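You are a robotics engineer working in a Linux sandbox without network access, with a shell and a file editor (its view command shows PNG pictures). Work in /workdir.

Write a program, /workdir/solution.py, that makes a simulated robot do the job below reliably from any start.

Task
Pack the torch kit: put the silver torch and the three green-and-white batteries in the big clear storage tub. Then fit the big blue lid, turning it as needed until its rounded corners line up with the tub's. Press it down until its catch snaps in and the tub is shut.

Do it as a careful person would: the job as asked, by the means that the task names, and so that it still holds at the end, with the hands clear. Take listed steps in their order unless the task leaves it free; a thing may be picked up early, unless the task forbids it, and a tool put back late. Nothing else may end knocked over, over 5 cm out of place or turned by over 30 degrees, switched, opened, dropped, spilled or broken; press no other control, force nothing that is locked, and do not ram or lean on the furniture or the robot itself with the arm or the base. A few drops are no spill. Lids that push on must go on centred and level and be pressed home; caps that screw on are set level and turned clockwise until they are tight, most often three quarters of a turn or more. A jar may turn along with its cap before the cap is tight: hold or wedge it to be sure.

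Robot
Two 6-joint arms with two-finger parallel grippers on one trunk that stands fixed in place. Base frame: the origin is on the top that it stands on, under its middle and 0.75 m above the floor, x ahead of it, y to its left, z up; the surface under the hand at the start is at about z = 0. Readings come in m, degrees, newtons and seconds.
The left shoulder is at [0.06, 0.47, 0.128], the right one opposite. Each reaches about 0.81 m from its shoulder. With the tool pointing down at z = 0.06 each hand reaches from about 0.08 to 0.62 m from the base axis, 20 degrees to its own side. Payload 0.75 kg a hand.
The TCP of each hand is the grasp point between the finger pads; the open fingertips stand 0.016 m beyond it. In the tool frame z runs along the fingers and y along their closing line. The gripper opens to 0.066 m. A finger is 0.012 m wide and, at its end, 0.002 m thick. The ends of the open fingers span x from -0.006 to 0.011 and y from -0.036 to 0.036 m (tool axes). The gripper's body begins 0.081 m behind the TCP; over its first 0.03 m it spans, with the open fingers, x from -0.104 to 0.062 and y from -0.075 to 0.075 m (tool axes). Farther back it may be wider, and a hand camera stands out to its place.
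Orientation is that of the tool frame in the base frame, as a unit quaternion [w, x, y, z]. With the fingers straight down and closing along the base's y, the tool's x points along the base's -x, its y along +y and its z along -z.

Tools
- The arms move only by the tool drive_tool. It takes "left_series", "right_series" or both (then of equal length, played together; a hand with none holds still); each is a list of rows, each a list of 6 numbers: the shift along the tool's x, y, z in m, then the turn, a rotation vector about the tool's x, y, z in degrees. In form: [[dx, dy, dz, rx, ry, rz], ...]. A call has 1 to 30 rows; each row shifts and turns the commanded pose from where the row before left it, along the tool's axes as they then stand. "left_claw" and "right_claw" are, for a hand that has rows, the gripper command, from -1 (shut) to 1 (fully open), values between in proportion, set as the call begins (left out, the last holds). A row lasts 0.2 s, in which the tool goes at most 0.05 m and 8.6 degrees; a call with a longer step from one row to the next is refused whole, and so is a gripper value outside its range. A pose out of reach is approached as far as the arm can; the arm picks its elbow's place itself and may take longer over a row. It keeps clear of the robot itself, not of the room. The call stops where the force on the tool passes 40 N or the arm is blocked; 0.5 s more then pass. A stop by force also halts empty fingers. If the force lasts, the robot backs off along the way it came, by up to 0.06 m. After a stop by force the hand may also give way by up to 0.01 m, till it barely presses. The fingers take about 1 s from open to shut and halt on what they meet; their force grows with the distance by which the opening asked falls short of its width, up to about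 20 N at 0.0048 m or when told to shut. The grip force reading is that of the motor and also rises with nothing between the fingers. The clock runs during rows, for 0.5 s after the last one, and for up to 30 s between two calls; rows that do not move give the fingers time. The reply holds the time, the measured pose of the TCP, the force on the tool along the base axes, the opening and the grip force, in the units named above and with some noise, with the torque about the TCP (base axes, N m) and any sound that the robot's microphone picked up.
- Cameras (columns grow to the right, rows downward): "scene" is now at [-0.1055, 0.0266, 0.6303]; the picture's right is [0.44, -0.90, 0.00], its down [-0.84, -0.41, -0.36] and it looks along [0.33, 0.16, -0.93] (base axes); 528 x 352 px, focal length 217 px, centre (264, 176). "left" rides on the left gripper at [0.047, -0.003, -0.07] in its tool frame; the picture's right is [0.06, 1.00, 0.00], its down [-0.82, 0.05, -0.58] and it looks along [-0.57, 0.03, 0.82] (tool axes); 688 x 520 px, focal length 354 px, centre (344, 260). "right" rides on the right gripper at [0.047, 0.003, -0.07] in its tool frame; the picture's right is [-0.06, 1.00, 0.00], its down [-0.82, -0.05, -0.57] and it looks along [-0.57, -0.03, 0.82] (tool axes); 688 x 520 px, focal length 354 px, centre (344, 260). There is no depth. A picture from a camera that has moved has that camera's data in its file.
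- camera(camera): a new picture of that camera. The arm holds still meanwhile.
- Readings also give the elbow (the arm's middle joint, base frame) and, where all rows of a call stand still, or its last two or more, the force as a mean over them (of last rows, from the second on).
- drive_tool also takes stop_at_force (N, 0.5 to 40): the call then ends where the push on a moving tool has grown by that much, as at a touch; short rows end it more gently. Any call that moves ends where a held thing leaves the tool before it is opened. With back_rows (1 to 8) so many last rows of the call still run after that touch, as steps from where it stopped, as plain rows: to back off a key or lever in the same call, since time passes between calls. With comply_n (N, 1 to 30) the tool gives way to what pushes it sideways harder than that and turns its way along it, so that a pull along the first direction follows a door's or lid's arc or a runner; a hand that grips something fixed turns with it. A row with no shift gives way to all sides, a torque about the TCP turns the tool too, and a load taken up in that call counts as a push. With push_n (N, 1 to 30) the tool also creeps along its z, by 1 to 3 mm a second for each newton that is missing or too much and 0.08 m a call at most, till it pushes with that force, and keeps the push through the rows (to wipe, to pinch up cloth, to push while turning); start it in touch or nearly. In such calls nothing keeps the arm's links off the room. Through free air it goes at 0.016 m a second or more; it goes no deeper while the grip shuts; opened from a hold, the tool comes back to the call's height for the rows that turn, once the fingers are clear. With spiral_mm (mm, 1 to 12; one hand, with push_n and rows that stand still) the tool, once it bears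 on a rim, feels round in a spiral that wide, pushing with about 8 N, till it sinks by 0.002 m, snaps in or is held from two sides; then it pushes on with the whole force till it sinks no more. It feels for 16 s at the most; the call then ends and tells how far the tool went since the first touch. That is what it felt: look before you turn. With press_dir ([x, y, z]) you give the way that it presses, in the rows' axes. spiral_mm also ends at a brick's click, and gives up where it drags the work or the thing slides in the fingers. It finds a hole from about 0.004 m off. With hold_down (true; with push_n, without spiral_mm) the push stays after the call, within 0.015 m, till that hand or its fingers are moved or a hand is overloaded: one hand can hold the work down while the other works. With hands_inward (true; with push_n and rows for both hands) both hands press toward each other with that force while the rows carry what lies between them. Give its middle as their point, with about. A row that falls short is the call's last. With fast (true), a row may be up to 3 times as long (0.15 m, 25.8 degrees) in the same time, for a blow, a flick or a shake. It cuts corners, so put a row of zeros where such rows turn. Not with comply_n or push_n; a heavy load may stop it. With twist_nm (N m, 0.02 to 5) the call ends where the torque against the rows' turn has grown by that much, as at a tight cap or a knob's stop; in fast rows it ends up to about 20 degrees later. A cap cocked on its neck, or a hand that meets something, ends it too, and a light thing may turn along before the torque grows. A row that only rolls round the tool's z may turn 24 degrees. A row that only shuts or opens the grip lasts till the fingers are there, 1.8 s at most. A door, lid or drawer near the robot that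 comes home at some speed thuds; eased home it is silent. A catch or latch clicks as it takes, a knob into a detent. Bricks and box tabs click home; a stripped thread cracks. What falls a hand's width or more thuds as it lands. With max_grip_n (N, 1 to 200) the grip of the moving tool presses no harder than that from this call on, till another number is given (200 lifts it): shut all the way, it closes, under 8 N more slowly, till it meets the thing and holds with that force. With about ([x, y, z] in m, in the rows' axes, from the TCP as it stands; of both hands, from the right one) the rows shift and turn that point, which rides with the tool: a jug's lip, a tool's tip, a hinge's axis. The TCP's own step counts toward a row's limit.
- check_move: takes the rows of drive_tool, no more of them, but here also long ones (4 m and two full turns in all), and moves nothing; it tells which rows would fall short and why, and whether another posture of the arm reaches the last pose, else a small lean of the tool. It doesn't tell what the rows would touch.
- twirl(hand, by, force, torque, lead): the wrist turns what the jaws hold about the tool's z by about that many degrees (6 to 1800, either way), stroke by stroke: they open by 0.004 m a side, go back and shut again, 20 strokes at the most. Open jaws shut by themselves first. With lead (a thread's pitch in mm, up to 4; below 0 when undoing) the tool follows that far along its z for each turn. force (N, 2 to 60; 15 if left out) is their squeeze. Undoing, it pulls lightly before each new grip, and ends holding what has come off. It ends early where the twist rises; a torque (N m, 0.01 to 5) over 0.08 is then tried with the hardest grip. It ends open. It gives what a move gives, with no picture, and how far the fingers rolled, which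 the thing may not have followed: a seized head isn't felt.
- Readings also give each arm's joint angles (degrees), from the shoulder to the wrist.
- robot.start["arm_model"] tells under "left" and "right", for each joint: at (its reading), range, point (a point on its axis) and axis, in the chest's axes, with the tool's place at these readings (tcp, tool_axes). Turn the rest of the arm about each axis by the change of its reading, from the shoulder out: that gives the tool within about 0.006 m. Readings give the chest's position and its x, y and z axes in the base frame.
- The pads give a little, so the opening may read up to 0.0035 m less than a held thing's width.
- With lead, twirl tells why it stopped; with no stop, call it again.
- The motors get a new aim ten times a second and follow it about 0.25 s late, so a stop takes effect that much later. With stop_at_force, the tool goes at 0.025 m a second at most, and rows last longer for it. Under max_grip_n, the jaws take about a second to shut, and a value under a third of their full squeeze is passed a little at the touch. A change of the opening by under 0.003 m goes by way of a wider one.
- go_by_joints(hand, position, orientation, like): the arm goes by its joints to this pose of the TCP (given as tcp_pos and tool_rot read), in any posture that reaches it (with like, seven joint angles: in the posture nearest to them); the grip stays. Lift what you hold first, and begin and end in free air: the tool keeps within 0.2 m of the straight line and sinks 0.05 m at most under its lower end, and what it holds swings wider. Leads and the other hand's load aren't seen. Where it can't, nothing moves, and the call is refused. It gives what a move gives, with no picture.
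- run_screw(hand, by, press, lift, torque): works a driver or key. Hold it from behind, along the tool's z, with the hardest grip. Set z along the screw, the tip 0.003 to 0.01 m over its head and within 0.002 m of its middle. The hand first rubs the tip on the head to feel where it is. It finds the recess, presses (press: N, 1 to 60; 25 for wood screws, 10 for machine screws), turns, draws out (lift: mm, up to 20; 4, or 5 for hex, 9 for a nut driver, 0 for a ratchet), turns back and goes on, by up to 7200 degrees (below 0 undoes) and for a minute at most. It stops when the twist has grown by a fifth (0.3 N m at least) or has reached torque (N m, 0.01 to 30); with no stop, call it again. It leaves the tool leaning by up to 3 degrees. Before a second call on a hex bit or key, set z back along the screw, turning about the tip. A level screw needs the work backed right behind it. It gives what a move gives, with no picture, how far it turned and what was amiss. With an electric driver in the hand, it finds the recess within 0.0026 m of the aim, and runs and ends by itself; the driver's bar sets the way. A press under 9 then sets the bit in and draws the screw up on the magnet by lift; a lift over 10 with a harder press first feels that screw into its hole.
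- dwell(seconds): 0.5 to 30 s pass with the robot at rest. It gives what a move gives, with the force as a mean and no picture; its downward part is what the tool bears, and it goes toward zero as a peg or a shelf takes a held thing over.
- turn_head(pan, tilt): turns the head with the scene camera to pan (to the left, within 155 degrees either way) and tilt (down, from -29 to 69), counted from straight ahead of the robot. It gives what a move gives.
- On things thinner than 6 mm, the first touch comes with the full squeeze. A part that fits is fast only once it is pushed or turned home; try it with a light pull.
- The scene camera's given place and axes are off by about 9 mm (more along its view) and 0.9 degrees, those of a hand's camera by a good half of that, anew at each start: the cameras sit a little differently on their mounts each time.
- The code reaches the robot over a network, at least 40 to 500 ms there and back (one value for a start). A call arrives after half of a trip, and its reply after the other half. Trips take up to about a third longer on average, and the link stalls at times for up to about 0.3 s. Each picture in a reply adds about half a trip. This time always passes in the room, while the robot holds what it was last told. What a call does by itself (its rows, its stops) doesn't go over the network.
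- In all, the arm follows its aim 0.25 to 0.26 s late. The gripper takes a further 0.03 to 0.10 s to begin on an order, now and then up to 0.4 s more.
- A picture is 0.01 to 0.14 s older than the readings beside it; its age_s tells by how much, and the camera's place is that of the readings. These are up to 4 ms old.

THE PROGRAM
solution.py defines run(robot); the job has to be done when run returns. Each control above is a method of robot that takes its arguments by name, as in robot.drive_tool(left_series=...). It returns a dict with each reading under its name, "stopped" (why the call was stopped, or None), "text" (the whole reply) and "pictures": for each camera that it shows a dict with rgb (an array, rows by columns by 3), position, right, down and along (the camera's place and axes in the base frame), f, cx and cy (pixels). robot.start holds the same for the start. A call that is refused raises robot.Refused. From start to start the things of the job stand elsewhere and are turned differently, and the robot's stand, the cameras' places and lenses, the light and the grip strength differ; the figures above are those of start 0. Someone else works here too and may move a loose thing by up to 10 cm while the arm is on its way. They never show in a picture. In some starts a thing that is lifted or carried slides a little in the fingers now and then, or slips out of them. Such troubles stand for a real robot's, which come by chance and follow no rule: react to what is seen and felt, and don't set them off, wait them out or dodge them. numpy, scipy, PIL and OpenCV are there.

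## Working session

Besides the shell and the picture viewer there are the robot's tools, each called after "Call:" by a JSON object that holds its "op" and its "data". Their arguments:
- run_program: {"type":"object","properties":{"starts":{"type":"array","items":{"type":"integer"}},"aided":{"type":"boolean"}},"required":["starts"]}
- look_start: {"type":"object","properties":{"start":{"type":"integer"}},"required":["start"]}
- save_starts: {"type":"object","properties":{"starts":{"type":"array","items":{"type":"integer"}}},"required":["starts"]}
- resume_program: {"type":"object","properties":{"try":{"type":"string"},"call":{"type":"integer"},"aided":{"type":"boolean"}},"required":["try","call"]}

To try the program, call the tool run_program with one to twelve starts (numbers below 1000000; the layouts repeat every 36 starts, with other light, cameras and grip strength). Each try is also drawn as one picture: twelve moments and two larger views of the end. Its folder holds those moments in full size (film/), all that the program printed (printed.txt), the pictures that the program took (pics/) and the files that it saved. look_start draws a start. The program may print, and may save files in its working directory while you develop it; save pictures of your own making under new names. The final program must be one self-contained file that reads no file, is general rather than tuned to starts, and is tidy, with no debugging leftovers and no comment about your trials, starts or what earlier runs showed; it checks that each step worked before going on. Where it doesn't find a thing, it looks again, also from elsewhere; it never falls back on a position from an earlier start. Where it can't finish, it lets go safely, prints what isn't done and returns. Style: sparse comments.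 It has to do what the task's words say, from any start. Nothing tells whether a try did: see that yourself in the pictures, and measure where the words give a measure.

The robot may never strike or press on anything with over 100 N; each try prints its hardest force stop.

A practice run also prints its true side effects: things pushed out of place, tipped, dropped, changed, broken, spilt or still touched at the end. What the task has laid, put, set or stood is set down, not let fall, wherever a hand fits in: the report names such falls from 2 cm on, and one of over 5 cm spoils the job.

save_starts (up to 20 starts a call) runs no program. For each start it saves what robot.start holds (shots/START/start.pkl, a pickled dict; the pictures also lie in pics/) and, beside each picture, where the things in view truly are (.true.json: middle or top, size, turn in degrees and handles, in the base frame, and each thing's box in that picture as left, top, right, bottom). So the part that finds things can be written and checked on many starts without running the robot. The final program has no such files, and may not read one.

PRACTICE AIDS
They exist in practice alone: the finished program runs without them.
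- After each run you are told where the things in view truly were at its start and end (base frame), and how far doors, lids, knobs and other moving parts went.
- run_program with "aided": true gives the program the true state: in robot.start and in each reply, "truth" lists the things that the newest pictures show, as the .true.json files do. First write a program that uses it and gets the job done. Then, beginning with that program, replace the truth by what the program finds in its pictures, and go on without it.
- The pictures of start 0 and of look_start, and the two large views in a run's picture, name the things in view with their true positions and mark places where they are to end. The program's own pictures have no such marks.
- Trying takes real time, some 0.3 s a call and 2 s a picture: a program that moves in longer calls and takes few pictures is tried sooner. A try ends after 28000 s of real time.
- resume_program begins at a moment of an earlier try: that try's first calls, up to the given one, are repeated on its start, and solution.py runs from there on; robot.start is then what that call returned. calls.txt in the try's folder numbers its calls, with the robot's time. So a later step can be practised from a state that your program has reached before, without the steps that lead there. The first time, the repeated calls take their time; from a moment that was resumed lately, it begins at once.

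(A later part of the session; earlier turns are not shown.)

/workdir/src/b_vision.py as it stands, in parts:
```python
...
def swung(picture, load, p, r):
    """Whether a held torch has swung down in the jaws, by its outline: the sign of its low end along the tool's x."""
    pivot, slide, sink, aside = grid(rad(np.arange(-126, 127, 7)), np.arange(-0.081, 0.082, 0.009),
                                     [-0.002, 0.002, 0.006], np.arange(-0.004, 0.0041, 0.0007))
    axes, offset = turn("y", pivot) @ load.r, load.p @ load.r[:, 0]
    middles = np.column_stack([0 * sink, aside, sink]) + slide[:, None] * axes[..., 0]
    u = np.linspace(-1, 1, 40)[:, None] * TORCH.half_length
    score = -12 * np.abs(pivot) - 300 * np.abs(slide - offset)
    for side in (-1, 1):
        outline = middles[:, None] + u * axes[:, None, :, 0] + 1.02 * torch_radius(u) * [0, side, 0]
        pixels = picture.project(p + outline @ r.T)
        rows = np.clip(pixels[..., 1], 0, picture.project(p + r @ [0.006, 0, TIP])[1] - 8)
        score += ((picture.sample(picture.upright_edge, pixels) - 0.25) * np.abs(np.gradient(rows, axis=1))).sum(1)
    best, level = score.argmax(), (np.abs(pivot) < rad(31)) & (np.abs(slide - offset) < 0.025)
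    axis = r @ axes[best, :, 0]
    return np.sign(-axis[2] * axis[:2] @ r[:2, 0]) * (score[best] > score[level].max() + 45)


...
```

```bash
cd /workdir; cat src/d_arm.py; cat dev/x5.py; cat dev/dbg.py
```

```text
# ---------------------------------------------------------------- motion

# A joint stays behind its aim by its friction; the upper arm's friction and sag grow per metre of stretch.
PLAY, STRETCH_PLAY, STRETCH_SAG = rad([0.25, 0.2, 0.45, 0.2, 0.3, 0.3]), rad(2.2), rad(-4.0)
UPPER_ARM = np.eye(6)[1]
REST = rad([0, -33, 100, 0, 108, 0])


class Trouble(Exception):
    """A step went wrong and may be tried again."""


@contextmanager
def attempt(otherwise):
    try:
        yield
    except Trouble as trouble:
        print(f"{otherwise}: {trouble}")


class Link:
    """Calls the robot, keeps its latest readings and counts the snaps that it hears."""

    def __init__(self, robot):
        self.robot, self.readings, self.snaps = robot, robot.start, 0

    def call(self, control, **arguments):
        try:
            reply = getattr(self.robot, control)(**arguments)
        except self.robot.Refused as refusal:
            raise Trouble(f"{control} was refused: {refusal}")
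        self.snaps += bool(re.search(r"heard:.*(snap|click)", reply["text"]))
        if "time_s" in reply:
            self.readings = reply
        return reply

    def picture(self, eye):
        return Picture(eye, self.call("camera", camera=eye.name)["pictures"][eye.name])


@dataclass
class Station:
    """A pose to work in, the straight way down to it, and a stroke to be made from there."""
    arm: "Arm"
    p: np.ndarray
    r: np.ndarray
    lead: np.ndarray
    stroke: np.ndarray
    cost: float

    @property
    def entry(self):
        return self.arm.linkage.inverse(self.p + self.lead, self.r)

    def above(self, height):
        return self.p + self.lead * height / self.lead[2], self.r


class Arm:
    """Works in true angles, which differ from the readings by the offsets that its camera has revealed."""

    def __init__(self, name, link, room, rng):
        start = link.readings
        self.name, self.link, self.room, self.rng = name, link, room, rng
        self.linkage = Linkage(start["arm_model"][name], np.array(start["chest position"]))
        self.eye = Eye(name, start, self.linkage)
        self.base = BASE + [*self.linkage.shoulder[:2], 0, 0]
        self.aim = self.read
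        self.load = None
        self.margin = 0.035

    @property
    def read(self):
        return self.linkage.inverse(*tool_pose(self.link.readings, self.name))

    @property
    def q(self):
        return self.read + self.eye.error[:6]

    @property
    def pose(self):
        return self.linkage.forward(self.q)

    @property
    def held(self):
        return absolute(self.load, *self.pose)

    @property
    def width(self):
        return self.link.readings[self.name + "_width"]

    def radius(self, points):
        return norm((points - self.linkage.shoulder)[..., :2])

    def spheres(self, q=None):
        """The arm as an obstacle for the other one."""
        q = (self.q if q is None else q)[None]
        hand = np.vstack([finger_spheres(self.width)[::3], PALM, WRIST] + [thing_spheres(t) for t in [self.load] if t])
        links = self.linkage.links(q)[0]
        return np.vstack([np.column_stack([carried(hand, *self.linkage.forward(q))[0], hand[:, 3] + 0.015]),
                          np.column_stack([links, np.full(len(links), LINK + 0.015)])])

    def gaps(self, q, droop=0.0):
        return self.room.gaps(self, q, self.width, self.load, droop=droop)

    def look(self):
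        return self.link.picture(self.eye)

    def rows(self, aims):
        p, r = self.linkage.forward(np.asarray(aims))
        back = np.swapaxes(r[:-1], 1, 2)
        return np.hstack([(back @ np.diff(p, axis=0)[..., None])[..., 0], np.degrees(rotvec(back @ r[1:]))]).tolist()

    def play(self, aims, opening=None, **options):
        if opening is not None:
            options[self.name + "_claw"] = float(2 * opening / OPEN - 1)
        stopped = self.link.call("drive_tool", **{self.name + "_series": self.rows(aims)}, **options)["stopped"]
        self.aim = self.read if stopped else aims[-1]
        if stopped and "as much as was asked" not in stopped:
            raise Trouble(stopped)
        return bool(stopped)

    def drive(self, path, **options):
        """Follows postures, leading each joint by its play. Tells whether a touch ended the move."""
        for first in range(0, len(path), 30):
            part = np.vstack([self.read, path[first:first + 30] - self.eye.error[:6]])
            stretch = self.linkage.stretch(part)[:, None] * UPPER_ARM
            sag, plays = STRETCH_SAG * stretch, PLAY + STRETCH_PLAY * stretch
            slack = [np.clip(self.aim - self.read - sag[0], -plays[0], plays[0])]
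            for step, play in zip(np.diff(part, axis=0), plays[1:]):
                slack.append(np.clip(slack[-1] + 8 * step, -play, play))
            if self.play(part + sag + slack, **options):
                return True
            if self.miss(*self.linkage.forward(part[-1] + self.eye.error[:6])) > 0.04:
                raise Trouble(f"the {self.name} arm fell short")
        return False

    def miss(self, p, r):
        here, axes = self.pose
        return norm(p - here) + 0.1 * norm(rotvec(r @ axes.T))

    def grip(self, opening, rows=5):
        self.play([self.aim] * (rows + 1), opening)

    def settle(self, p, r, within=0.001):
        goal = self.linkage.inverse(p, r)
        for _ in range(4):
            if self.miss(p, r) < within:
                break
            self.drive(np.linspace(self.q, goal, 3)[1:])

    def slide(self, p, r, step=0.005, **options):
        """Moves the tool along a straight line."""
        here, axes = self.pose
        count = int(max(norm(p - here), 0.25 * norm(rotvec(r @ axes.T))) / step) + 1
        return self.drive(self.linkage.inverse(*line(here, axes, p, r, np.arange(1, count + 1) / count)), **options)

    def lower(self, p, r, step=0.005, force=20):
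        """Slides down until something resists. Friction also trips the force stop, so a firmer step tests each stop."""
        def stopped(goal, step, force):
            return self.slide(goal, r, step, **{"stop_at_force": force} if self.q[2] > rad(42) else {})

        while stopped(p, step, force):
            here = self.pose[0]
            probe = (p - here) * min(1, np.interp(self.radius(p), [0.25, 0.5], [0.005, 0.009]) / norm(p - here))
            stopped(here + probe, 0.002, 26)
            if probe[2] > -0.003 or self.pose[0][2] - here[2] > 0.4 * probe[2]:
                self.relax()
                break
        return self.pose[0][2] - p[2]

    def relax(self):
        if self.miss(*self.linkage.forward(self.aim + self.eye.error[:6])) > 0.001:
            self.play(np.linspace(self.aim, self.read, 3))

    def touch(self, p, r):
        """Comes to rest on a surface that is expected at a pose. Tells how much higher it lies."""
        short = self.lower(p - 0.003 * UP, r, 0.002, 13) - 0.003
        self.relax()
        return short

    def centre(self, p, r):
        """Makes good what the fingertips have skidded on the table. Tells how far they still are from a pose."""
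        if norm((self.pose[0] - p)[:2]) > 0.0035:
            self.settle(np.array([*p[:2], self.pose[0][2]]), r, 0.003)
        return norm((self.pose[0] - p)[:2])

    def press(self, force):
        """Leans straight down until the force has grown by so much, then eases off."""
        start, (p, r) = self.aim, self.linkage.forward(self.aim)
        if not self.play(self.linkage.inverse(p - np.arange(0, 0.04, 0.002)[:, None] * UP, r), stop_at_force=force):
            self.play(np.linspace(self.aim, start, 6))

    def sweep(self, states, to_angles, step):
        """Goes through waypoints, easing into and out of each."""
        path = []
        for a, b in zip(states, states[1:]):
            p, r = self.linkage.forward(to_angles(np.linspace(a, b, 20)))
            turns = norm(rotvec(np.swapaxes(r[:-1], 1, 2) @ r[1:]))
            count = int(1.5 * 19 * np.maximum(norm(np.diff(p, axis=0)), 0.28 * turns).max() / step) + 2
            shares = np.arange(1, count + 1)[:, None] / count
            if norm(b - a) > 1e-9:
                path.append(to_angles(a + (b - a) * shares ** 2 * (3 - 2 * shares)))
        if path:
            self.drive(np.vstack(path))

    def go(self, goal):
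        for droop in (1.0, 0.6, 0.3, 0.0) if self.load else (0.0,):
            way = route(self.q, goal, partial(self.gaps, droop=droop), JOINT_SCALE, self.margin, self.rng)
            if way:
                return self.sweep([self.q, *way], lambda q: q, 0.025 if self.load else 0.036)
        raise Trouble(f"no free way for the {self.name} arm")

    def level_angles(self, load, states):
        """Postures that hold a load level at states of x, y, z and yaw."""
        r = turn("z", states[..., 3]) @ load.r.T
        return self.linkage.inverse(states[..., :3] - r @ load.p, r)

    def level_route(self, load, start, goal, ignore=()):
        """Waypoints on which a load stays level between two of its poses."""
        def gaps(states):
            return self.room.gaps(self, self.level_angles(load, states), 0.02, load, ignore)

        yaw = yaw_of(start.r)
        ends = np.array([[*start.p, yaw], [*goal.p, yaw + wrap(yaw_of(goal.r) - yaw)]])
        way = gaps(ends).min() > -0.003 and route(*ends, gaps, LEVEL_SCALE, self.margin, self.rng)
        return way and [ends[0], *way]

    def carry(self, goal):
        way = self.level_route(self.load, self.held, goal)
        if not way:
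            raise Trouble(f"no free way for the {self.load.kind.name}")
        self.slide(*self.linkage.forward(self.level_angles(self.load, way[0])))
        self.sweep(way, lambda states: self.level_angles(self.load, states), 0.015)

    def holding(self, goal):
        """The tool pose that puts the load at a pose."""
        r = goal.r @ self.load.r.T
        return goal.p - r @ self.load.p, r

    def rise(self, least=0.0):
        """Goes straight up, as far as there is room, until whatever may hang from the fingers would clear the tub."""
        p, r = self.pose
        height = max(TUB_TOP + 0.03 + (self.load.kind.hang + self.load.kind.half_width if self.load else 0.03), least)
        path = self.linkage.inverse(p + np.arange(0, max(height - p[2], 0.001), 0.012)[:, None] * UP, r)
        gaps = self.gaps(path)
        free = np.cumprod((gaps > np.minimum(gaps[0] - 0.003, self.margin)).all(1)).astype(bool)
        self.drive(path[free][1:])

    def rest(self):
        if norm((self.q - REST) * JOINT_SCALE) > 0.02:
            self.go(REST)

    def reaches(self, station, opening):
        """Asks the robot whether its own body leaves room for a station near its base."""
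        if self.radius(station.p) > 0.19:
            return True
        if abs(self.width - opening) > 0.004:
            self.grip(opening)
        work = self.linkage.inverse(station.p - 0.003 * UP + np.linspace(0, station.stroke, 6), station.r)
        rows = self.rows(np.vstack([np.linspace(self.q, station.entry, 6), work]) - self.eye.error[:6])
        last_short = re.search(r"(\d+) \(row", self.link.call("check_move", **{self.name + "_series": rows})["text"])
        return not last_short or int(last_short[1]) < 6

    def stations(self, p, r, lead, cost, opening, load=None, ignore=(), keep=120, stroke=0.0):
        """Those of many poses that are free along their leads and a stroke, the cheapest and roomiest first."""
        def crowding(gaps):
            return np.where(gaps.min(-1) > 0.002, (3 * ramp(gaps, COMFORT, 0.002) ** 2).sum(-1), np.inf)

        def gaps(q):
            return self.room.gaps(self, q, opening, load, ignore, on_table=True)

        lead, stroke = np.broadcast_to(lead, p.shape), np.broadcast_to(stroke, p.shape)
        q, entry = self.linkage.inverse(p, r), self.linkage.inverse(p + lead, r)
        cost = cost + 2 * ramp(entry[:, 2], rad(60), rad(30))
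        able = np.flatnonzero(np.minimum(self.linkage.spare(q), self.linkage.spare(entry)) > -0.04)
        able = able[np.argsort(cost[able])[:25 * keep]]
        if not len(able):
            return []
        rough = cost[able] + crowding(gaps(q[able]))
        found = []
        for i in able[np.argsort(rough)[:min(keep, np.isfinite(rough).sum())]]:
            shifts = np.vstack([np.linspace(0, way, 9) for way in (lead[i], stroke[i]) if way.any()])
            tight = crowding(gaps(self.linkage.inverse(p[i] + shifts, r[i])).min(0))
            travel = 0.5 * norm((entry[i] - self.q) * JOINT_SCALE)
            found.append(Station(self, p[i], r[i], lead[i], stroke[i], cost[i] + tight + travel))
        return sorted((station for station in found if np.isfinite(station.cost)), key=lambda s: s.cost)

    def viewpoints(self, target, distances, slants, ignore=()):
        """Free postures from which the camera sees a point above the fingertips, and how clear each view is."""
        azimuth, spin, slant, distance = self.rng.uniform(
            [-np.pi, -np.pi, rad(slants[0]), distances[0]], [np.pi, np.pi, rad(slants[1]), distances[1]], (2500, 4)).T
        frame = turn("z", azimuth) @ turn("y", slant)
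        r = frame @ turn("z", spin) @ DOWN @ turn("y", rad(16))
        away = distance[:, None] * frame[..., 2]
        q = self.linkage.inverse(target + away - r @ self.eye.mount[0], r)
        keep = np.flatnonzero(self.linkage.spare(q) > 0.03)
        if len(keep):
            keep = keep[self.gaps(q[keep]).min(1) > self.margin]
        sight = target + np.linspace(0.15, 0.9, 8)[:, None] * away[keep, None]
        return q[keep], self.room.distances(sight, self, ignore)[..., 1:].min((1, 2), initial=1)

    def view(self, target, distances, slants, ignore=(), near=None):
        """Takes a picture of a point from a posture near the present or the given one."""
        q, clear = self.viewpoints(target, distances, slants, ignore)
        if not len(q):
            raise Trouble(f"no viewpoint for the {self.name} camera")
        travel = norm((q - (self.q if near is None else near)) * JOINT_SCALE)
        askew = self.linkage.forward(q)[1][:, 2, 1] ** 2
        self.go(q[np.argmin(travel + askew + 0.3 * ramp(clear, 0.04, 0))])
        return self.look()
def RESUME(robot):
    job=_resume(robot,'034_start35',72); room=job.room; arm=job.arms[0]
    th=[t for t in room.things if t.kind is TORCH][0]; th.p=np.array([.284,.216,.018])
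    D=_pk.load(open('/workdir/runs/034_start35/dbg.pkl','rb')); c=[p for p in D['plays'] if p['n']==70][0]
    p,r=arm.linkage.forward(c['after']+arm.eye.error[:6]); del D
    arm.load=relative(replace(th,p=p+0.015*th.r[:,0]-0.002*UP),p,r); room.forget(th)
    job.taken=Grip(Station(arm,p,r,-0.075*r[:,2],np.zeros(3),0),th,arm.load,0.0294,0.054)
    def first():
        place=job.destination(job.taken); _say(_desc(place),place.lead); job.lay(job.taken,place,job.destination)
    steps=iter([first]+[job.pack]*5)
    job.insist(lambda:next(steps)(),lambda:bool(job.packed(TORCH)),4)
    job.use(None)


# ---- diagnostics (development only)
import pickle as _pk, time as _tm, functools as _ft
np.set_printoptions(precision=1, suppress=True, linewidth=220)
_G={'truth':{},'t0':_tm.time(),'pics':[],'moved':{}}
def _tr(name): return [t for t in _G.get('last',[]) if t['name']==name and (name!='battery' or t['centre'][1]>-0.5)]
_NM={'torch':'torch','battery':'battery','tub':'clear storage tub','lid':'blue tub lid'}
def _err(th):
    c=_tr(_NM[th.kind.name])
    if not c: return 'no truth'
    t=min(c,key=lambda t:norm(np.array(t['centre'][:2])-th.p[:2]))
    dz=t['centre'][2]-{'tub':.054,'lid':.007,'torch':.004,'battery':0}[th.kind.name]
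    return '%s at %s err %s yaw %.1f sc %.2f'%(th.kind.name,(th.p*1e3).round(),(th.p-[*t['centre'][:2],dz])*1e3,np.degrees(wrap(yaw_of(th.r)-rad(t['yaw']),min(th.kind.period,np.pi))),th.score)
_print=print
def _say(*a):
    with open('log.txt','a') as _f: _print('[%4d #%d]'%(_G['link'].readings['time_s'],_G.get('n',0)),*a,file=_f)
def print(*a): _say(*a); _print(*a)
_call=Link.call
def _c(self,control,**kw):
    _G['link']=self; _G['n']=_G.get('n',0)+1
    r=_call(self,control,**kw)
    if r.get('truth'): _G['last']=r['truth']
    if 'heard' in r['text']: _say([l for l in r['text'].split('\n') if 'heard' in l])
    if r.get('stopped') and ('as much' not in r['stopped'] or _G.get('verbose')): _say('STOP',r['stopped'][:200])
    if control=='camera': _G['pics'].append(dict(n=_G['n'],cam=kw['camera'],data=r['pictures'][kw['camera']],truth=r.get('truth'),errors={e.name:e.error.copy() for e in [_G['job'].head]+[a.eye for a in _G['job'].arms]}))
    return r
Link.call=_c
def _wrap(cls,name,after=None,before=None):
    f=getattr(cls,name)
    def g(self,*a,**k):
        if before: before(self,*a,**k)
        r=f(self,*a,**k)
        if after: after(self,r,*a,**k)
        return r
    setattr(cls,name,g)
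def _desc(st): r=st.r; return '%s c%.1f lean %d roll %d'%(st.arm.name+' elbow %d'%np.degrees(st.entry[2]),st.cost,np.degrees(np.arccos(-r[2,2])),np.degrees(np.arcsin(abs(r[2,1]))))
_wrap(Survey,'__init__',lambda s,r,*a:_G.update(job=s))
_wrap(Survey,'get_bearings',lambda s,r:(_say('bearings',_err(s.room.tub),'wall %.3f'%s.room.wall,[(len(c),(c[:,:2].mean(0)*1e3).round()) for c in s.room.clutter],'resid',np.array([norm(t.seen.p-t.landmark.p)*1e3 for t in s.sightings]),[(np.degrees(a.eye.error[:6]),a.eye.error[6:9]*1e3) for a in s.arms]),_ckpt('bearings')))
_wrap(Survey,'find',lambda s,r,k:_say('find',_err(r)))
_wrap(Survey,'find_kit',lambda s,r:_say('kit',[_err(t) for t in s.loose()]))
_wrap(Survey,'examine',lambda s,r,t,p,*a:_say(' see',p.eye.name[0],_err(t),'el %d'%np.degrees(np.arcsin((p.position-t.p)[2]/norm(p.position-t.p)))),lambda s,t,p,*a:_G.update(z0=p.position[2]))
_wrap(Survey,'check_tub',lambda s,r,*a,**k:r and _say(' tub moved %.1f'%(r*1e3),_err(s.room.tub)))
_wrap(Survey,'take_stock',lambda s,r,*a:_say(' stock hidden',len(r),[_err(t) for t in s.packed()]))
_wrap(Job,'plan_shove',lambda s,r,*a:_say(' shove',r and (_desc(r[0].station),_desc(r[1]),(r[1].p*1e3).round(),(r[1].stroke*1e3).round())))
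_wrap(Survey,'locate_lid',lambda s,r:_say('locate',_err(s.room.lid),'tilt %.0f'%np.degrees(np.arccos(s.room.lid.r[2,2])),_tr(_NM['lid'])))
_wrap(Job,'reference',lambda s,r,o,e:_say(' reference',(r.p-s.room.tub.p)*1e3,np.degrees(rotvec(r.r@s.room.tub.r.T)),r.score))
_wrap(Job,'plan_move',lambda s,r,t,*a:r and _say(' grip',_desc(r[0].station),'w',r[0].width,r[0].opening,'place',_desc(r[1]),r[1].p*1e3))
_wrap(Job,'take',lambda s,r,g:_say(' took w %.4f'%g.station.arm.width,'from-plan',(s.taken.station.p-g.station.p)*1e3,_err(g.station.arm.held)))
_wrap(Job,'land',lambda s,r,arm,p,R:_say(' laid pos-plan',(arm.pose[0]-p)*1e3,'lean %d'%np.degrees(np.arccos(-arm.pose[1][2,2])),'F',arm.link.readings[arm.name+'_ft_force']))
_wrap(Job,'plan_drag',lambda s,r,*a:_say(' drag?',r and (_desc(r.station),r.opening)))
_wrap(Job,'drag',lambda s,r,b,g:_say(' dragged'))
_wrap(Job,'sight_held',lambda s,r,arm,P:len(P)>1 and _say(' held',_err(arm.held),'tilt %.0f'%np.degrees(np.arccos(arm.held.r[2,2])),'true',[t['tilt'] for t in _tr(_NM['lid'])],'w %.4f'%arm.width))
_sw=swung
def swung(pic,load,p,r):
    s=_sw(pic,load,p,r); _say(' swung',s,'z %.0f'%(p[2]*1e3),[((np.array(t['centre'])-p)@r*1e3,t['tilt']) for t in _tr('torch')]); return s
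_wrap(Job,'recover',None,lambda s:_say('recover'))
_wrap(Job,'pack',None,lambda s:_ckpt('pack'))
_wrap(Job,'shut',None,lambda s:_ckpt('shut'))
_wrap(Job,'plan_lid',lambda s,r,c:_say(' pinch',_desc(r[0].station),(r[0].station.p-r[0].thing.p)*1e3,'aside',r[0].station.stroke*1e3,'seat',_desc(r[1]),(r[1].p-s.room.tub.p)*1e3))
_mf=misfit
def misfit(tub,lid,h):
    a,b=_tr(_NM['lid']),_tr(_NM['tub']); g=over(tub,lid,0); tw=np.degrees(rotvec(lid.r@g.r.T)); r=_mf(tub,lid,h)
    out='seen %s tw %s sc %d/%d'%((lid.p-g.p)*1e3,tw,lid.score,tub.score)
    if a and b: out+=' TRUE %s yaw %.0f tilt %s'%((np.array(a[0]['centre'])-[*b[0]['centre'][:2],0.007])*1e3,wrap(a[0]['yaw']-b[0]['yaw'],90),a[0]['tilt'])
    _say(' misfit',h,np.array(r)*1e3,out); return r
_wrap(Arm,'press',lambda s,r,f:_say(' press',f,s.pose[0]*1e3,s.link.readings[s.name+'_ft_force']))
def _ckpt(tag):
    j=_G['job']; tubs=list(dict.fromkeys(e.landmark for e in j.sightings)); d=lambda t:t and (t.kind.name,t.p,t.r,t.score)
    _G.setdefault('ckpt',[]).append(dict(tag=tag,n=_G['n'],errors={e.name:e.error.copy() for e in [j.head]+[a.eye for a in j.arms]},tub=d(j.room.tub),lid=d(j.room.lid),things=[d(t) for t in j.room.things],clutter=j.room.clutter,wall=j.room.wall,aims=[a.aim for a in j.arms],facing=j.facing,tubs=[d(t) for t in tubs],sightings=[(e.picture.n,d(e.seen),e.seen.information,tubs.index(e.landmark)) for e in j.sightings]))
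    _G.setdefault('cal',{}).update({e.picture.n:dict(cam=e.picture.eye.name,data=e.picture.data) for e in j.sightings})
_wrap(Picture,'__init__',lambda s,r,e,d:s.__dict__.update(n=len(_G.setdefault('made',[])),data=d) or _G['made'].append(0))
_ag=agreement
def agreement(p,t):
    r=_ag(p,t); _say(' agreement %.2f'%r); return r
_G['plays']=[]
_play=Arm.play
def _p(self,aims,opening=None,**o):
    rec=dict(n=_G.get('n',0)+1,arm=self.name,aims=np.array(aims),before=self.read,aim=self.aim,o=o,opening=opening,err=self.eye.error.copy()); _G['plays'].append(rec)
    try: return _play(self,aims,opening,**o)
    finally: rec.update(after=self.read,F=self.link.readings[self.name+'_ft_force'],w=self.width,t=self.link.readings['time_s'],stopped=self.link.readings['stopped'])
Arm.play=_p
_drive=Arm.drive
def _d(self,path,**o):
    try: return _drive(self,path,**o)
    except Trouble as t:
        r=_G['plays'][-1]; _say('drive trouble',t,'aim',np.degrees(r['aims'][-1]),'read',np.degrees(r['after']),'rows',len(r['aims'])-1,'pos',self.pose[0]*1e3); raise
Arm.drive=_d
_rec=Job.recover
def _r(self):
    _G['setbacks']=_G.get('setbacks',0)+1
    if _G['setbacks']>_G.get('most',10): raise SystemExit('too many setbacks')
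    return _rec(self)
Job.recover=_r
def _resume(robot,run,n):
    import types,glob
    C=_pk.load(open(glob.glob('/workdir/runs/%s/ckpt.pkl'%run)[0],'rb')); now=robot.start
    job=Job(types.SimpleNamespace(start=C['start'])); job.link.robot=robot; _G['start']=C['start']; _G['n']=n
    c=[c for c in C['ckpt'] if c['n']<=n][-1]
    if 'time_s' in now: job.link.readings=now
    else: job.link.call('dwell',seconds=0.5)
    _G['link']=job.link
    mk=lambda d:d and Thing({k.name:k for k in (TUB,LID,TORCH,BATTERY)}[d[0]],*d[1:])
    for e in [job.head]+[a.eye for a in job.arms]: e.error=c['errors'][e.name]
    for a,aim in zip(job.arms,c['aims']): a.margin=0.02; a.aim=aim if c['n']==n else a.read
    r=job.room; r.tub,r.lid,r.things,r.clutter,r.wall=mk(c['tub']),mk(c['lid']),[mk(t) for t in c['things']],c['clutter'],c['wall']
    tubs=[mk(t) for t in c.get('tubs',[])]; eyes={e.name:e for e in [job.head]+[a.eye for a in job.arms]}
    for i,seen,info,k in c.get('sightings',[]):
        pic=Picture(eyes[C['cal'][i]['cam']],C['cal'][i]['data']); t=mk(seen); t.information=info; job.sightings.append(Sighting(pic,t,tubs[k]))
    return job
_run=run
def run(robot):
    _G['start']=robot.start
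    try: RESUME(robot) if 'RESUME' in globals() else _run(robot)
    except SystemExit as e: print(e)
    finally:
        import resource; _say('end','rss %d MB cpu %d s'%(resource.getrusage(0).ru_maxrss/1024,resource.getrusage(0).ru_utime))
        _pk.dump(dict(pics=_G['pics'],plays=_G['plays'],start=_G['start']),open('dbg.pkl','wb'))
        _pk.dump(dict(ckpt=_G.get('ckpt'),start=_G['start'],cal=_G.get('cal')),open('ckpt.pkl','wb'))
```

```bash
cd /workdir; sed -i 's/score\[level\].max() + 45)/score[level].max() + 30)/' src/b_vision.py; cat src/a_geom.py src/c_room.py src/e_plan.py; ./mk.sh dev/x5.py
```

```text
"""Packs a torch and three batteries into a clear tub, then fits its lid and presses it shut."""
import re
from collections import Counter
from contextlib import contextmanager
from dataclasses import dataclass, replace
from functools import cache, lru_cache, partial
from itertools import product
from typing import Callable

import cv2
import numpy as np
from scipy import ndimage, optimize
from scipy.spatial import cKDTree
from scipy.spatial.distance import cdist
from scipy.spatial.transform import Rotation

rad = np.radians
UP = np.array([0.0, 0.0, 1.0])
DOWN = np.diag([-1.0, 1.0, -1.0])

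# Tub and lid are rounded squares; their rings are given as (half width, height).
SQUARENESS = 3.1
TUB_RINGS = ((0.1206, 0.1085), (0.1206, 0.095), (0.0947, 0.0037), (0.0639, 0.0031))
LID_RINGS = ((0.1285, 0.0), (0.1285, 0.005), (0.125, 0.014))
TUB_TOP, TUB_FLOOR = 0.1085, 0.004
LID_SEAT, LID_TOP, LID_PANEL, LID_RIM = 0.100, 0.014, 0.004, 0.120


# ---------------------------------------------------------------- geometry

def turn(axis, angle):
    """Rotation matrices about x, y or z for any array of angles."""
    angle = np.asarray(angle, float)
    k = "xyz".index(axis)
    i, j = (k + 1) % 3, (k + 2) % 3
    m = np.zeros(angle.shape + (3, 3))
    m[..., k, k] = 1
    m[..., i, i] = m[..., j, j] = np.cos(angle)
    m[..., j, i] = np.sin(angle)
    m[..., i, j] = -np.sin(angle)
    return m


def attitude(yaw, roll=0.0, pitch=0.0):
    """Tool pointing down, turned by yaw, leaned across its jaws by roll and along them by pitch."""
    return turn("z", yaw) @ DOWN @ turn("x", roll) @ turn("y", pitch)


def rotvec(m):
    return Rotation.from_matrix(m).as_rotvec()


def matrix(v):
    return Rotation.from_rotvec(v).as_matrix()


def wrap(angle, period=2 * np.pi):
    return (angle + period / 2) % period - period / 2


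def norm(v):
    return np.linalg.norm(v, axis=-1)


def heading(angle):
    return np.stack([np.cos(angle), np.sin(angle), np.zeros_like(angle, float)], -1)


def grid(*values):
    return [g.ravel() for g in np.meshgrid(*values, indexing="ij")]


def to_segment(points, a, b):
    ab = b - a
    t = np.clip(((points - a) * ab).sum(-1) / ((ab * ab).sum(-1) + 1e-12), 0, 1)
    return norm(points - a - t[..., None] * ab)


def ramp(value, low, high):
    return np.clip((value - low) / (high - low), 0, 1)


def girth(x, y):
    """Half width of the rounded square that passes through a point."""
    return (np.abs(x) ** SQUARENESS + np.abs(y) ** SQUARENESS) ** (1 / SQUARENESS)


def ring(half, z, count=120):
    out = heading((np.arange(count) + 0.5) * 2 * np.pi / count)
    return out * (half / girth(out[:, 0], out[:, 1]))[:, None] + z * UP


def yaw_of(r):
    return np.arctan2(r[..., 1, 0], r[..., 0, 0])


def line(p0, r0, p1, r1, shares):
    """Poses along the straight way between two poses."""
    shares = np.asarray(shares, float)[:, None]
    return p0 + shares * (p1 - p0), r0 @ matrix(shares * rotvec(r0.T @ r1))


class Linkage:
    """Kinematics of one arm. Angles: azimuth, upper arm, elbow, forearm roll, wrist bend, tool roll."""

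    def __init__(self, model, chest):
        used = [0, 1, 3, 4, 5, 6]
        points = np.array(model["point"])[used] + chest
        tcp = np.array(model["tcp"]) + chest
        self.shoulder = points[1]
        self.upper = norm(points[2] - points[1])
        self.fore = norm(points[4] - points[2])
        self.hand = norm(tcp - points[4])
        q = self.inverse(tcp, np.array(model["tool_axes"]).T)
        sign = np.sign((self.axes(q) * np.array(model["axis"])[used]).sum(-1))
        travel = rad(np.array(model["range"])[used] - np.array(model["at"])[used, None])
        ends = q[:, None] + sign[:, None] * travel
        self.low, self.high = ends.min(1) + rad(3), ends.max(1) - rad(3)
        self.low[2], self.low[4] = rad(30), rad(15)

    def joints(self, q):
        plane = turn("z", q[..., 0])
        elbow = self.shoulder + self.upper * (plane @ turn("y", q[..., 1]))[..., 2]
        forearm = plane @ turn("y", q[..., 1] + q[..., 2])
        return elbow, elbow + self.fore * forearm[..., 2], forearm

    def forward(self, q):
        _, wrist, forearm = self.joints(q)
        r = forearm @ turn("z", q[..., 3]) @ turn("y", q[..., 4]) @ turn("z", q[..., 5])
        return wrist + self.hand * r[..., 2], r

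    def axes(self, q):
        forearm = self.joints(q)[2]
        bend = forearm @ turn("z", q[3])
        return np.array([UP, forearm[:, 1], forearm[:, 1], forearm[:, 2], bend[:, 1], self.forward(q)[1][:, 2]])

    def inverse(self, p, r):
        w = p - self.hand * r[..., 2] - self.shoulder
        azimuth = np.arctan2(w[..., 1], w[..., 0])
        cos = ((w * w).sum(-1) - self.upper ** 2 - self.fore ** 2) / (2 * self.upper * self.fore)
        elbow = np.arccos(np.clip(cos, -1, 1))
        upper = np.arctan2(norm(w[..., :2]), w[..., 2]) - np.arctan2(
            self.fore * np.sin(elbow), self.upper + self.fore * np.cos(elbow))
        m = np.swapaxes(turn("z", azimuth) @ turn("y", upper + elbow), -1, -2) @ r
        return np.stack([azimuth, upper, elbow, np.arctan2(m[..., 1, 2], m[..., 0, 2]),
                         np.arccos(np.clip(m[..., 2, 2], -1, 1)), np.arctan2(m[..., 2, 1], -m[..., 2, 0])], -1)

    def links(self, q):
        """Points along the outer half of the upper arm and along the forearm."""
        elbow, wrist, _ = (part[:, None] for part in self.joints(q))
        shares = np.arange(0, 1, 0.2)[:, None]
        return np.concatenate([elbow + (self.shoulder - elbow) * shares[1:3], elbow + (wrist - elbow) * shares], 1)

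    def stretch(self, q):
        """How far the wrist stands ahead of the first axis."""
        return self.upper * np.sin(q[..., 1]) + self.fore * np.sin(q[..., 1] + q[..., 2])

    def spare(self, q):
        """The angle left to the nearest limit."""
        return np.minimum(np.minimum(q - self.low, self.high - q).min(-1), (self.stretch(q) - 0.07) / self.fore)


# ---------------------------------------------------------------- free space

# Spheres (x, y, z, radius) in the tool frame: half of one finger when shut, the hand's body, the wrist.
FINGER = np.array([(0.004, 0.002, 0.013, 0.003), (0.006, 0.004, 0.004, 0.004), (0.008, 0.006, -0.008, 0.006),
                   (0.010, 0.008, -0.022, 0.008), (0.012, 0.010, -0.038, 0.011), (0.014, 0.013, -0.056, 0.014),
                   (0.009, 0.013, -0.074, 0.013)])
PALM = np.array([(x, y, -0.095, 0.018) for x in (-0.014, 0.01) for y in np.linspace(-0.063, 0.063, 5)]
                + [(x, y, z, r) for x, z, r in ((-0.068, -0.135, 0.021), (-0.097, -0.124, 0.025))
                   for y in (-0.008, 0.008)] + [(0.051, 0, -0.092, 0.014), (0.03, 0, -0.095, 0.012)])
WRIST = np.array([(-0.01, 0, -0.128, 0.036), (0, 0, -0.17, 0.036), (0, 0, -0.2, 0.042)])
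POLE = np.array([(-0.17 * z, 0, z, 0.04) for z in np.arange(0.04, 0.7, 0.04)] + [(0, 0, 0, 0.06)])
# An arm's base, and the wider spheres that the robot keeps its hand out of.
BASE = np.array([(0.042, y, 0.055, 0.057) for y in (-0.028, 0.028)] + [(-0.09, 0, 0.03, 0.057)]
                + [(-0.021, y, 0.058, 0.058) for y in (-0.041, 0.041)] + [(0, 0, 0.125, 0.057)])
KEEP_OUT = BASE[:-1] + [0, 0, 0, 0.009]
TIP, OPEN, EMPTY, LINK, UNSURVEYED = 0.016, 0.066, 0.007, 0.035, 0.64
# Comfortable gaps to the joint limits, the arm, its base, the table, the wall, the tub, the robot and loose things.
COMFORT = np.array([0.022, 0.022, 0.022, 0.022, 0.022, 0.016, 0.022, 0.014])
JOINT_SCALE, LEVEL_SCALE = np.array([0.35, 0.35, 0.3, 0.15, 0.18, 0.1]), np.array([1, 1, 1, 0.2])


def finger_spheres(opening):
    half = FINGER + [0, opening / 2, 0, 0]
    return np.vstack([half * [a, b, 1, 1] for a in (-1, 1) for b in (-1, 1)])


def thing_spheres(thing):
    kind = thing.kind
    if kind is LID:
        points, radii = np.vstack([ring(LID_RIM, 0.007, 48), ring(0.06, 0.007, 12)]), np.full(60, 0.008)
    else:
        u = np.linspace(-1, 1, 11 if kind is TORCH else 5) * (kind.half_length - 0.7 * kind.half_width)
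        points, radii = np.outer(u, [1, 0, 0]), torch_radius(u) if kind is TORCH else np.full(5, kind.half_width)
    return np.column_stack([points @ thing.r.T + thing.p, radii])


def carried(spheres, p, r):
    """Centres of spheres that ride on each of many tool poses."""
    return p[:, None] + np.swapaxes(r @ spheres[:, :3].T, 1, 2)


def slab(across, above):
    return np.hypot(np.maximum(across, 0), np.maximum(above, 0)) + np.minimum(np.maximum(across, above), 0)


def to_spheres(points, spheres):
    spheres = np.vstack([(0, 0, 9, 0), *spheres])
    return (cdist(points.reshape(-1, 3), spheres[:, :3]) - spheres[:, 3]).min(1).reshape(points.shape[:-1])


def to_tub(points, tub):
    local = (points - tub.p) @ tub.r
    half, z = girth(local[..., 0], local[..., 1]), local[..., 2]
    side = to_segment(np.stack([half, z], -1), np.array(TUB_RINGS[2]), np.array([0.115, 0.094]))
    return np.minimum(side - 0.001, slab(np.abs(half - 0.117) - 0.004, np.abs(z - 0.102) - 0.0065))


def to_lid(points, lid):
    local = (points - lid.p) @ lid.r
    return slab(girth(local[..., 0], local[..., 1]) - LID_RINGS[0][0], np.abs(local[..., 2] - 0.007) - 0.007)


class Room:
    """What stands where, and how far an arm would be from it."""

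    def __init__(self):
        self.wall, self.level, self.tub, self.lid = np.inf, 0.0, None, None
        self.things, self.clutter, self.arms = [], [], []

    def put(self, thing):
        if thing.kind is LID:
            self.lid = thing
        else:
            self.things.append(lying(thing))

    def forget(self, thing):
        self.things = [other for other in self.things if other is not thing]
        if thing is self.lid:
            self.lid = None

    @contextmanager
    def expecting(self, spheres):
        clutter, self.clutter = self.clutter, self.clutter + list(spheres)
        try:
            yield
        finally:
            self.clutter = clutter

    def distances(self, points, arm, ignore=()):
        """Distances from points to the wall, the tub, the robot and the loose things."""
        x, y, z = np.moveaxis(points, -1, 0)
        robot = to_spheres(points, [POLE] + [each.base for each in self.arms]
                           + [other.spheres() for other in self.arms if other is not arm])
        loose = to_spheres(points, self.clutter + [thing_spheres(t) for t in self.things if t not in ignore])
        loose = np.minimum(loose, slab(UNSURVEYED - np.abs(y) + np.maximum(z - 0.04, 0), z - 0.15))
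        if self.lid and self.lid not in ignore:
            loose = np.minimum(loose, to_lid(points, self.lid))
        tub = to_tub(points, self.tub) if self.tub and self.tub not in ignore else np.ones_like(x)
        return np.stack([self.wall - x, tub, robot, loose], -1)

    def gaps(self, arm, q, opening, load=None, ignore=(), on_table=False, droop=0.0):
        """The least gap to each kind of obstacle, for each of many postures. A load may droop in the fingers."""
        if len(q) > 150:
            return np.vstack([self.gaps(arm, part, opening, load, ignore, on_table, droop)
                              for part in np.array_split(q, len(q) // 100 + 1)])
        linkage = arm.linkage
        p, r = linkage.forward(q)
        low = np.vstack([finger_spheres(opening)] + ([thing_spheres(load)] if load else []))
        hand = np.vstack([low, PALM, WRIST])
        centres = np.concatenate([carried(hand, p, r), linkage.links(q)], 1)
        radii = np.pad(hand[:, 3], (0, centres.shape[1] - len(hand)), constant_values=LINK)
        elbow, wrist, _ = (part[:, None] for part in linkage.joints(q))
        body = slice(0, len(low) + len(PALM))
        own = np.minimum(to_segment(centres[:, body], linkage.shoulder, elbow),
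                         to_segment(centres[:, body], elbow, wrist)) - radii[body] - LINK
        read, bare = q - arm.eye.error[:6], np.vstack([finger_spheres(opening), PALM])
        base = to_spheres(carried(bare, *linkage.forward(read)) - linkage.shoulder * [1, 1, 0], [KEEP_OUT]) - bare[:, 3]
        if load and droop:
            hanging = thing_spheres(load)
            sunk = carried(hanging, p, r) - droop * load.kind.hang * UP
            centres, radii = np.concatenate([centres, sunk], 1), np.append(radii, hanging[:, 3])
        table = (centres[..., 2] - radii - self.level)[:, len(low) if on_table else 0:]
        others = self.distances(centres, arm, ignore) - radii[:, None]
        return np.column_stack([0.02 + 0.4 * linkage.spare(read), own.min(1), base.min(1), table.min(1), others.min(1)])


def route(start, goal, gaps, scale, margin, rng):
    """Waypoints that keep a margin; near an end that lacks it, the margin need only grow with the distance."""
    ends = np.array([start, goal])
    least = gaps(ends) - 0.002

    def free(states):
        grown = least + 0.08 * cdist(states * scale, ends * scale)[..., None]
        return (gaps(states) > np.minimum(grown.min(1), margin)).all(-1)

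    def joined(a, b):
        states = np.linspace(a, b, int(norm((b - a) * scale) / 0.01) + 3)
        return free(states[1::5]).all() and free(states).all()

    if joined(start, goal):
        return [goal]
    for count in (250, 1000):
        spread = rng.uniform(0.01, 0.13, (count, 1)) * rng.normal(size=(count, len(scale))) / scale
        nodes = start + rng.uniform(-0.1, 1.1, (count, 1)).clip(0, 1) * (goal - start) + spread
        nodes = nodes[free(nodes)]
        out, back = (nodes[np.array([joined(end, node) for node in nodes], bool)] for end in ends)
        length = (norm((out - start) * scale)[:, None] + 1.3 * cdist(out * scale, back * scale)
                  + norm((back - goal) * scale))
        pairs = np.column_stack(np.unravel_index(np.argsort(length, None), length.shape))
        direct = [(i, j) for i, j in pairs if (out[i] == back[j]).all()][:1]
        for i, j in [*pairs[:count // 5], *direct, *rng.permutation(pairs)[:count // 5]]:
            if joined(out[i], back[j]):
                return [out[i], back[j], goal]
    return None


# ---------------------------------------------------------------- grips and places

LID_CARRY = 0.165


@dataclass
class Style:
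    """A kind of grip. Its offsets are along the thing, and its twists turn the jaws from straight across it."""
    width: float
    opening: float
    offsets: tuple
    rolls: tuple
    twists: tuple = (0,)
    cost: float = 0.0


STYLES = {TORCH: [Style(0.0294, 0.054, (-0.015, -0.028), range(-35, 36, 7))],
          BATTERY: [Style(0.014, 0.032, (0, -0.009, 0.009, -0.018, 0.018), range(-24, 25, 6)),
                    Style(0.05, OPEN, (0,), (0,), (90,), 0.6),
                    Style(0.014, 0.032, (-0.013, 0.013, -0.018, 0.018), range(-24, 25, 8), (-25, 25), 1.5),
                    Style(0.014, 0.036, (-0.013, 0.013, -0.018, 0.018), range(-24, 25, 8), (-40, 40), 2.0)]}
BY_ONE_END = [Style(0.014, 0.032, (-0.015, 0.015), (0,))]


@dataclass
class Grip:
    station: Station
    thing: Thing
    load: Thing
    width: float
    opening: float

    def __post_init__(self):
        self.seen = replace(self.thing)

    def following(self, thing):
        """The same grip on the thing where it is now seen, and how far that moves the hand."""
        twist = wrap(yaw_of(thing.r) - yaw_of(self.seen.r), min(thing.kind.period, np.pi))
        p, r = thing.p + turn("z", twist) @ (self.station.p - self.seen.p), turn("z", twist) @ self.station.r
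        moved = norm(p - self.station.p) + 0.02 * abs(twist)
        return replace(self, station=replace(self.station, p=p, r=r), thing=thing), moved


def reach_down(r, opening):
    """How far the lowest corner of the fingertips lies below the TCP."""
    return np.abs(r[..., 2, :]) @ [0.006, opening / 2 + 0.002, TIP]


def grazing(r):
    """How flatly the hand's camera looks along the table, from 0 to 1."""
    return ramp(r[..., 2, 0], -0.3, -0.7)


def grips(arm, thing, styles, stroke=0.0):
    """Ways to take a lying torch or battery with the fingertips down on the table. Skewed jaws swing it round."""
    found = []
    for style in styles:
        if any(grip.station.cost < style.cost - 0.5 for grip in found):
            break
        flip, roll, pitch = grid([0, np.pi], rad(style.rolls), rad(np.arange(-56, 57, 7)))
        for twist, offset in product(rad(style.twists), style.offsets):
            swung = turn("z", wrap(twist, np.pi / 2)) @ thing.r
            held = replace(thing, p=thing.p + 0.75 * offset * (thing.r - swung)[:, 0], r=swung)
            r = attitude(yaw_of(thing.r) + twist + flip, roll, pitch)
            depth = (thing.kind.height - reach_down(r, style.width + 0.007)) / -r[:, 2, 2]
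            p = held.p + offset * swung[:, 0] + depth[:, None] * r[..., 2]
            cost = (style.cost + 3.5 * roll ** 2 + 0.7 * pitch ** 2 + 20 * (roll * pitch) ** 2 + grazing(r)
                    + 60 * (abs(offset) - abs(style.offsets[0])))
            for station in arm.stations(p, r, -0.075 * r[..., 2], cost, style.opening, None, [thing], 40, stroke):
                found.append(Grip(station, thing, relative(held, station.p, station.r), style.width, style.opening))
    return found


def places(grip, centre, span, lifts, toward=None, ignore=(), run=0.0):
    """Ways to lay a held torch or battery down within a span of a point, or as near to another arm as may be.

    With a run, the hand comes in from that far along its own x."""
    arm, load, count = grip.station.arm, grip.load, 12000
    tilt = rad(35) * (load.kind is BATTERY and grip.width < 0.03)
    x, y, yaw, tilt, spin = arm.rng.uniform(-1, 1, (5, count)) * [[span], [span], [np.pi], [tilt], [rad(60)]]
    tilt[::2] = 0
    r = turn("z", yaw) @ turn("y", tilt) @ turn("x", spin) @ load.r.T
    sag = load.kind.height + load.kind.half_length * np.abs(np.sin(tilt))
    height = np.maximum(sag, reach_down(r, grip.width) + r[:, 2] @ load.p)
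    p = centre + np.column_stack([x, y, height]) - r @ load.p
    cost = 2 * (1 + r[:, 2, 2]) + 3 * r[:, 2, 1] ** 2 + 120 * (height - load.kind.height)
    if toward:
        way = (p - toward.linkage.shoulder)[:, :2]
        cost += 3 + 15 * np.maximum(norm(way) - 0.48, 0) + np.sin(yaw - np.arctan2(way[:, 1], way[:, 0])) ** 2
    lift = arm.rng.choice(lifts, count)
    cost += 15 * (max(lifts) - lift)
    lead = lift[:, None] * (UP - arm.rng.uniform(0, 1, (count, 1)) * r[..., 2] * [1, 1, 0]) + run * heading(yaw_of(r))
    return arm.stations(p, r, lead, cost, min(grip.width + 0.012, OPEN), load, [grip.thing, *ignore], keep=60)


def shoves(grip, battery):
    """Ways to push a battery away from the base with the side of a held one: end on, or hooked behind one end."""
    arm, load = grip.station.arm, grip.load
    end, side, skew, veer, overlap, spin, length = grid(
        [-1, 1], [-1, 1], rad([-10, 5, 20, 35, 50, 90]), rad([-10, 0, 14]), [0.016, 0.012, 0.008, 0.005],
        rad([0, -12, 12, -24, 24]), [0.032, 0.045, 0.065, 0.09])
    sense, outward, end_on = end * side, yaw_of(battery.r) + np.pi * (end < 0), skew > rad(80)
    pointing, angle = outward + sense * (np.pi - skew), np.pi / 2 + skew - veer
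    pushed_end, ahead = battery.p + BATTERY.half_length * heading(outward), heading(outward - sense * angle)
    reach = overlap + BATTERY.half_width * np.where(end_on, -1, np.sin(skew))
    run_up = np.minimum(overlap + 0.002, 0.015) + BATTERY.half_width * np.cos(skew) + overlap * np.maximum(-np.sin(skew), 0)
    middle = (pushed_end + (reach - BATTERY.half_length)[:, None] * heading(pointing)
              - run_up[:, None] * heading(pointing + sense * np.pi / 2))
    free_end = yaw_of(grip.thing.r) + np.pi * (load.p @ load.r[:, 0] < 0)
    r = turn("z", pointing) @ turn("x", spin) @ turn("z", -free_end) @ grip.station.r
    p = middle - r @ load.p
    p[:, 2] = reach_down(r, grip.width + 0.007)

    # Pushed end on, a battery slides along its axis; pushed from the side, it swings round its far end.
    way = np.linspace(0, np.minimum(length - 0.008, np.where(end_on, overlap / (np.abs(veer) + 0.01), 0.057)), 6)
    far_end = 2 * battery.p - pushed_end + way[..., None] * np.where(end_on[:, None], -heading(outward), 0.15 * ahead)
    points = far_end + np.array([0.005, 0.025, 0.045])[:, None, None, None] * heading(
        outward - sense * np.where(end_on, 0, way / 0.06))
    to_base = to_spheres(points, [arm.base])
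    freedom = to_base[1] + to_base.max(0)
    beside, above = (arm.room.distances(points[:, -1] + z * UP, arm, [battery, grip.thing])[..., [0, 1, 3]].min((0, 2))
                     for z in (0, 0.12))
    cost = (6 * length + 150 * (overlap.max() - overlap) + 6 * spin ** 2 + 5 * ramp(freedom[-1], 0.1, 0.04) ** 2
            + 3 * ramp(beside, 0.03, 0.005) ** 2 + 3 * ramp(above, 0.08, 0.02) ** 2
            + 2 * np.abs(angle - np.where(end_on, np.pi, rad(105))))
    apt = ((to_base.min((0, 1)) > min(to_base[:, 0].min() - 0.004, 0.003)) & (angle > rad(89))
           & (freedom[-1] > freedom[0] + 0.008) & (end_on | (overlap > 0.006)))
    lead, stroke = 0.05 * UP - 0.04 * heading(pointing), length[:, None] * ahead
    stub = replace(load, kind=replace(BATTERY, half_length=0.019))  # Its tip may come right up to the base.
    return arm.stations(p[apt], r[apt], lead[apt], cost[apt], grip.width, stub, [battery, grip.thing], 90, stroke[apt])


def leeway(arm, lid):
    """The sideways shift after which the lid can rise without brushing the arm's base, the wall or the tub."""
    shifts = np.column_stack(grid(*2 * [np.arange(-0.036, 0.037, 0.003)], 0))
    rim = ring(*LID_RINGS[1], 72) @ lid.r.T + lid.p + shifts[:, None]
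    gaps = np.min([arm.room.distances(rim + z * UP, arm, [lid]).min((1, 2)) for z in (0.02, 0.05, 0.09)], 0)
    return shifts[np.argmax(np.minimum(gaps, 0.016) - 0.08 * norm(shifts))] * (lid.p[2] < 0.02)


def pinches(arm, lid):
    """Ways to take the lid by the middle of a side, leaning as its rim does so that it hangs level."""
    side, flip, pitch = grid(np.arange(4) * np.pi / 2, [-1, 1], rad(np.arange(-35, 36, 7)))
    r = lid.r @ attitude(side - flip * np.pi / 2, flip * rad(12), pitch)
    p = lid.p + LID_RIM * heading(side) @ lid.r.T - 0.014 * r[..., 2]
    p[:, 2] = (lid.p + (LID_RIM * heading(side) + 0.004 * UP) @ lid.r.T)[:, 2] + reach_down(r, -0.004)
    cost = 3 * np.abs(rad(28) - np.abs(pitch)) + 20 * np.maximum(arm.radius(p) - 0.5, 0)
    stations = arm.stations(p, r, 0.05 * UP, cost, 0.035, ignore=[lid], stroke=leeway(arm, lid))
    return [Grip(station, lid, relative(lid, station.p, station.r), 0.017, 0.035) for station in stations]


def over(tub, lid, height):
    """The lid squarely above the tub, turned the least that lines its corners up."""
    quarters = np.round(yaw_of(tub.r.T @ lid.r) / LID.period)
    return Thing(LID, tub.p + height * tub.r[:, 2], tub.r @ turn("z", quarters * LID.period))


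def misfit(tub, lid, height):
    """How far the lid's rim is from its place above the tub: sideways, and up or down."""
    off = relative(lid, over(tub, lid, height).p, over(tub, lid, height).r)
    twist = rotvec(off.r)
    return norm(off.p[:2]) + 0.03 * abs(twist[2]), abs(off.p[2]) + 0.12 * norm(twist[:2])


def seats(grip, tub):
    """Ways to hold the lid on the tub, one for each quarter turn."""
    arm, lid = grip.station.arm, grip.thing
    quarters = turn("z", yaw_of(tub.r) + np.arange(4) * np.pi / 2)
    r = quarters @ grip.load.r.T
    p = tub.p + LID_SEAT * UP - r @ grip.load.p
    cost = 0.4 * np.abs(wrap(yaw_of(quarters) - yaw_of(lid.r))) + 4 * np.maximum(arm.radius(p) - 0.4, 0)
    return arm.stations(p, r, (LID_CARRY - LID_SEAT) * UP, cost, grip.opening, ignore=[lid, tub])


def presses(arm, lid, tub, spot):
    """Ways to press straight down on a spot of the lid with shut fingers."""
    yaw, pitch = grid(rad(np.arange(0, 360, 20)), rad([0, -10, 10, -20, 20]))
    r = attitude(yaw, 0 * yaw, pitch)
    p = spot + TIP * (UP * -r[:, 2, 2:] - r[..., 2] * [1, 1, 0])
    cost = 8 * pitch ** 2 + 3 * arm.radius(spot)
    return arm.stations(p, r, 0.04 * UP, cost, 0.0, ignore=[lid, tub])
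2079 solution.py
```

Call:
{"op": "resume_program", "data": {"try": "034_start35", "call": 72, "aided": true}}

```text
start 35: the program ran to its end; ended at 314 s after 55 calls; force stops 0; side effects: none; picture: runs/036_start35/film.png
truly, at the start (base frame, m): torch middle [0.279, 0.219, 0.022], turned 23.0 degrees; clear storage tub middle [0.203, 0.02, 0.054], turned -90.0 degrees; battery middle [0.125, 0.225, 0.007], turned 78.0 degrees; battery middle [0.154, 0.421, 0.007], turned 37.0 degrees; battery middle [0.081, 0.384, 0.007], turned -94.0 degrees; surface spray bottle trigger middle [0.244, 0.57, 0.18], turned to -0.0 degrees (shut 0.0, open 20.0); surface spray bottle middle [0.275, 0.57, 0.112], turned 0.0 degrees; gift box lid middle [0.21, 0.77, 0.087], turned -84.0 degrees; blue tub lid middle [0.203, -0.27, 0.007], turned -90.0 degrees; gift box middle [0.21, 0.77, 0.039], turned -84.0 degrees; eraser middle [0.253, 0.4, 0.006], turned -90.0 degrees
truly, at the end (base frame, m): torch middle [0.203, 0.027, 0.024], turned 138.0 degrees; clear storage tub middle [0.206, 0.023, 0.054], turned -89.0 degrees; battery middle [0.125, 0.225, 0.007], turned 78.0 degrees; battery middle [0.154, 0.421, 0.007], turned 37.0 degrees; battery middle [0.081, 0.384, 0.007], turned -94.0 degrees; surface spray bottle trigger middle [0.244, 0.57, 0.18], turned to -0.0 degrees (shut 0.0, open 20.0); surface spray bottle middle [0.275, 0.57, 0.112], turned 0.0 degrees; eraser middle [0.253, 0.4, 0.006], turned -90.0 degrees; battery middle [0.295, -0.588, 0.011], turned -90.0 degrees; pink battery box lid middle [0.32, -0.609, 0.028], turned to -0.0 degrees (shut 0.0, open 110.0); pink battery box middle [0.32, -0.609, 0.011], turned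 -90.0 degrees; battery middle [0.346, -0.598, 0.011], turned -89.0 degrees; blue tub lid middle [0.203, -0.27, 0.007], turned -90.0 degrees; battery middle [0.319, -0.635, 0.011], turned -93.0 degrees; gift box lid middle [0.21, 0.77, 0.087], turned -84.0 degrees; gift box middle [0.21, 0.77, 0.039], turned -84.0 degrees
truly, parts that move: surface spray bottle trigger turns from 0 (shut) to 20 (open) degrees: -0 at the start, -0 to -0 on the way, -0 at the end; pink battery box lid turns from 0 (shut) to 110 (open) degrees: -0 at the start, -0 to -0 on the way, -0 at the end
Setback: the torch has swung down in the fingers
```

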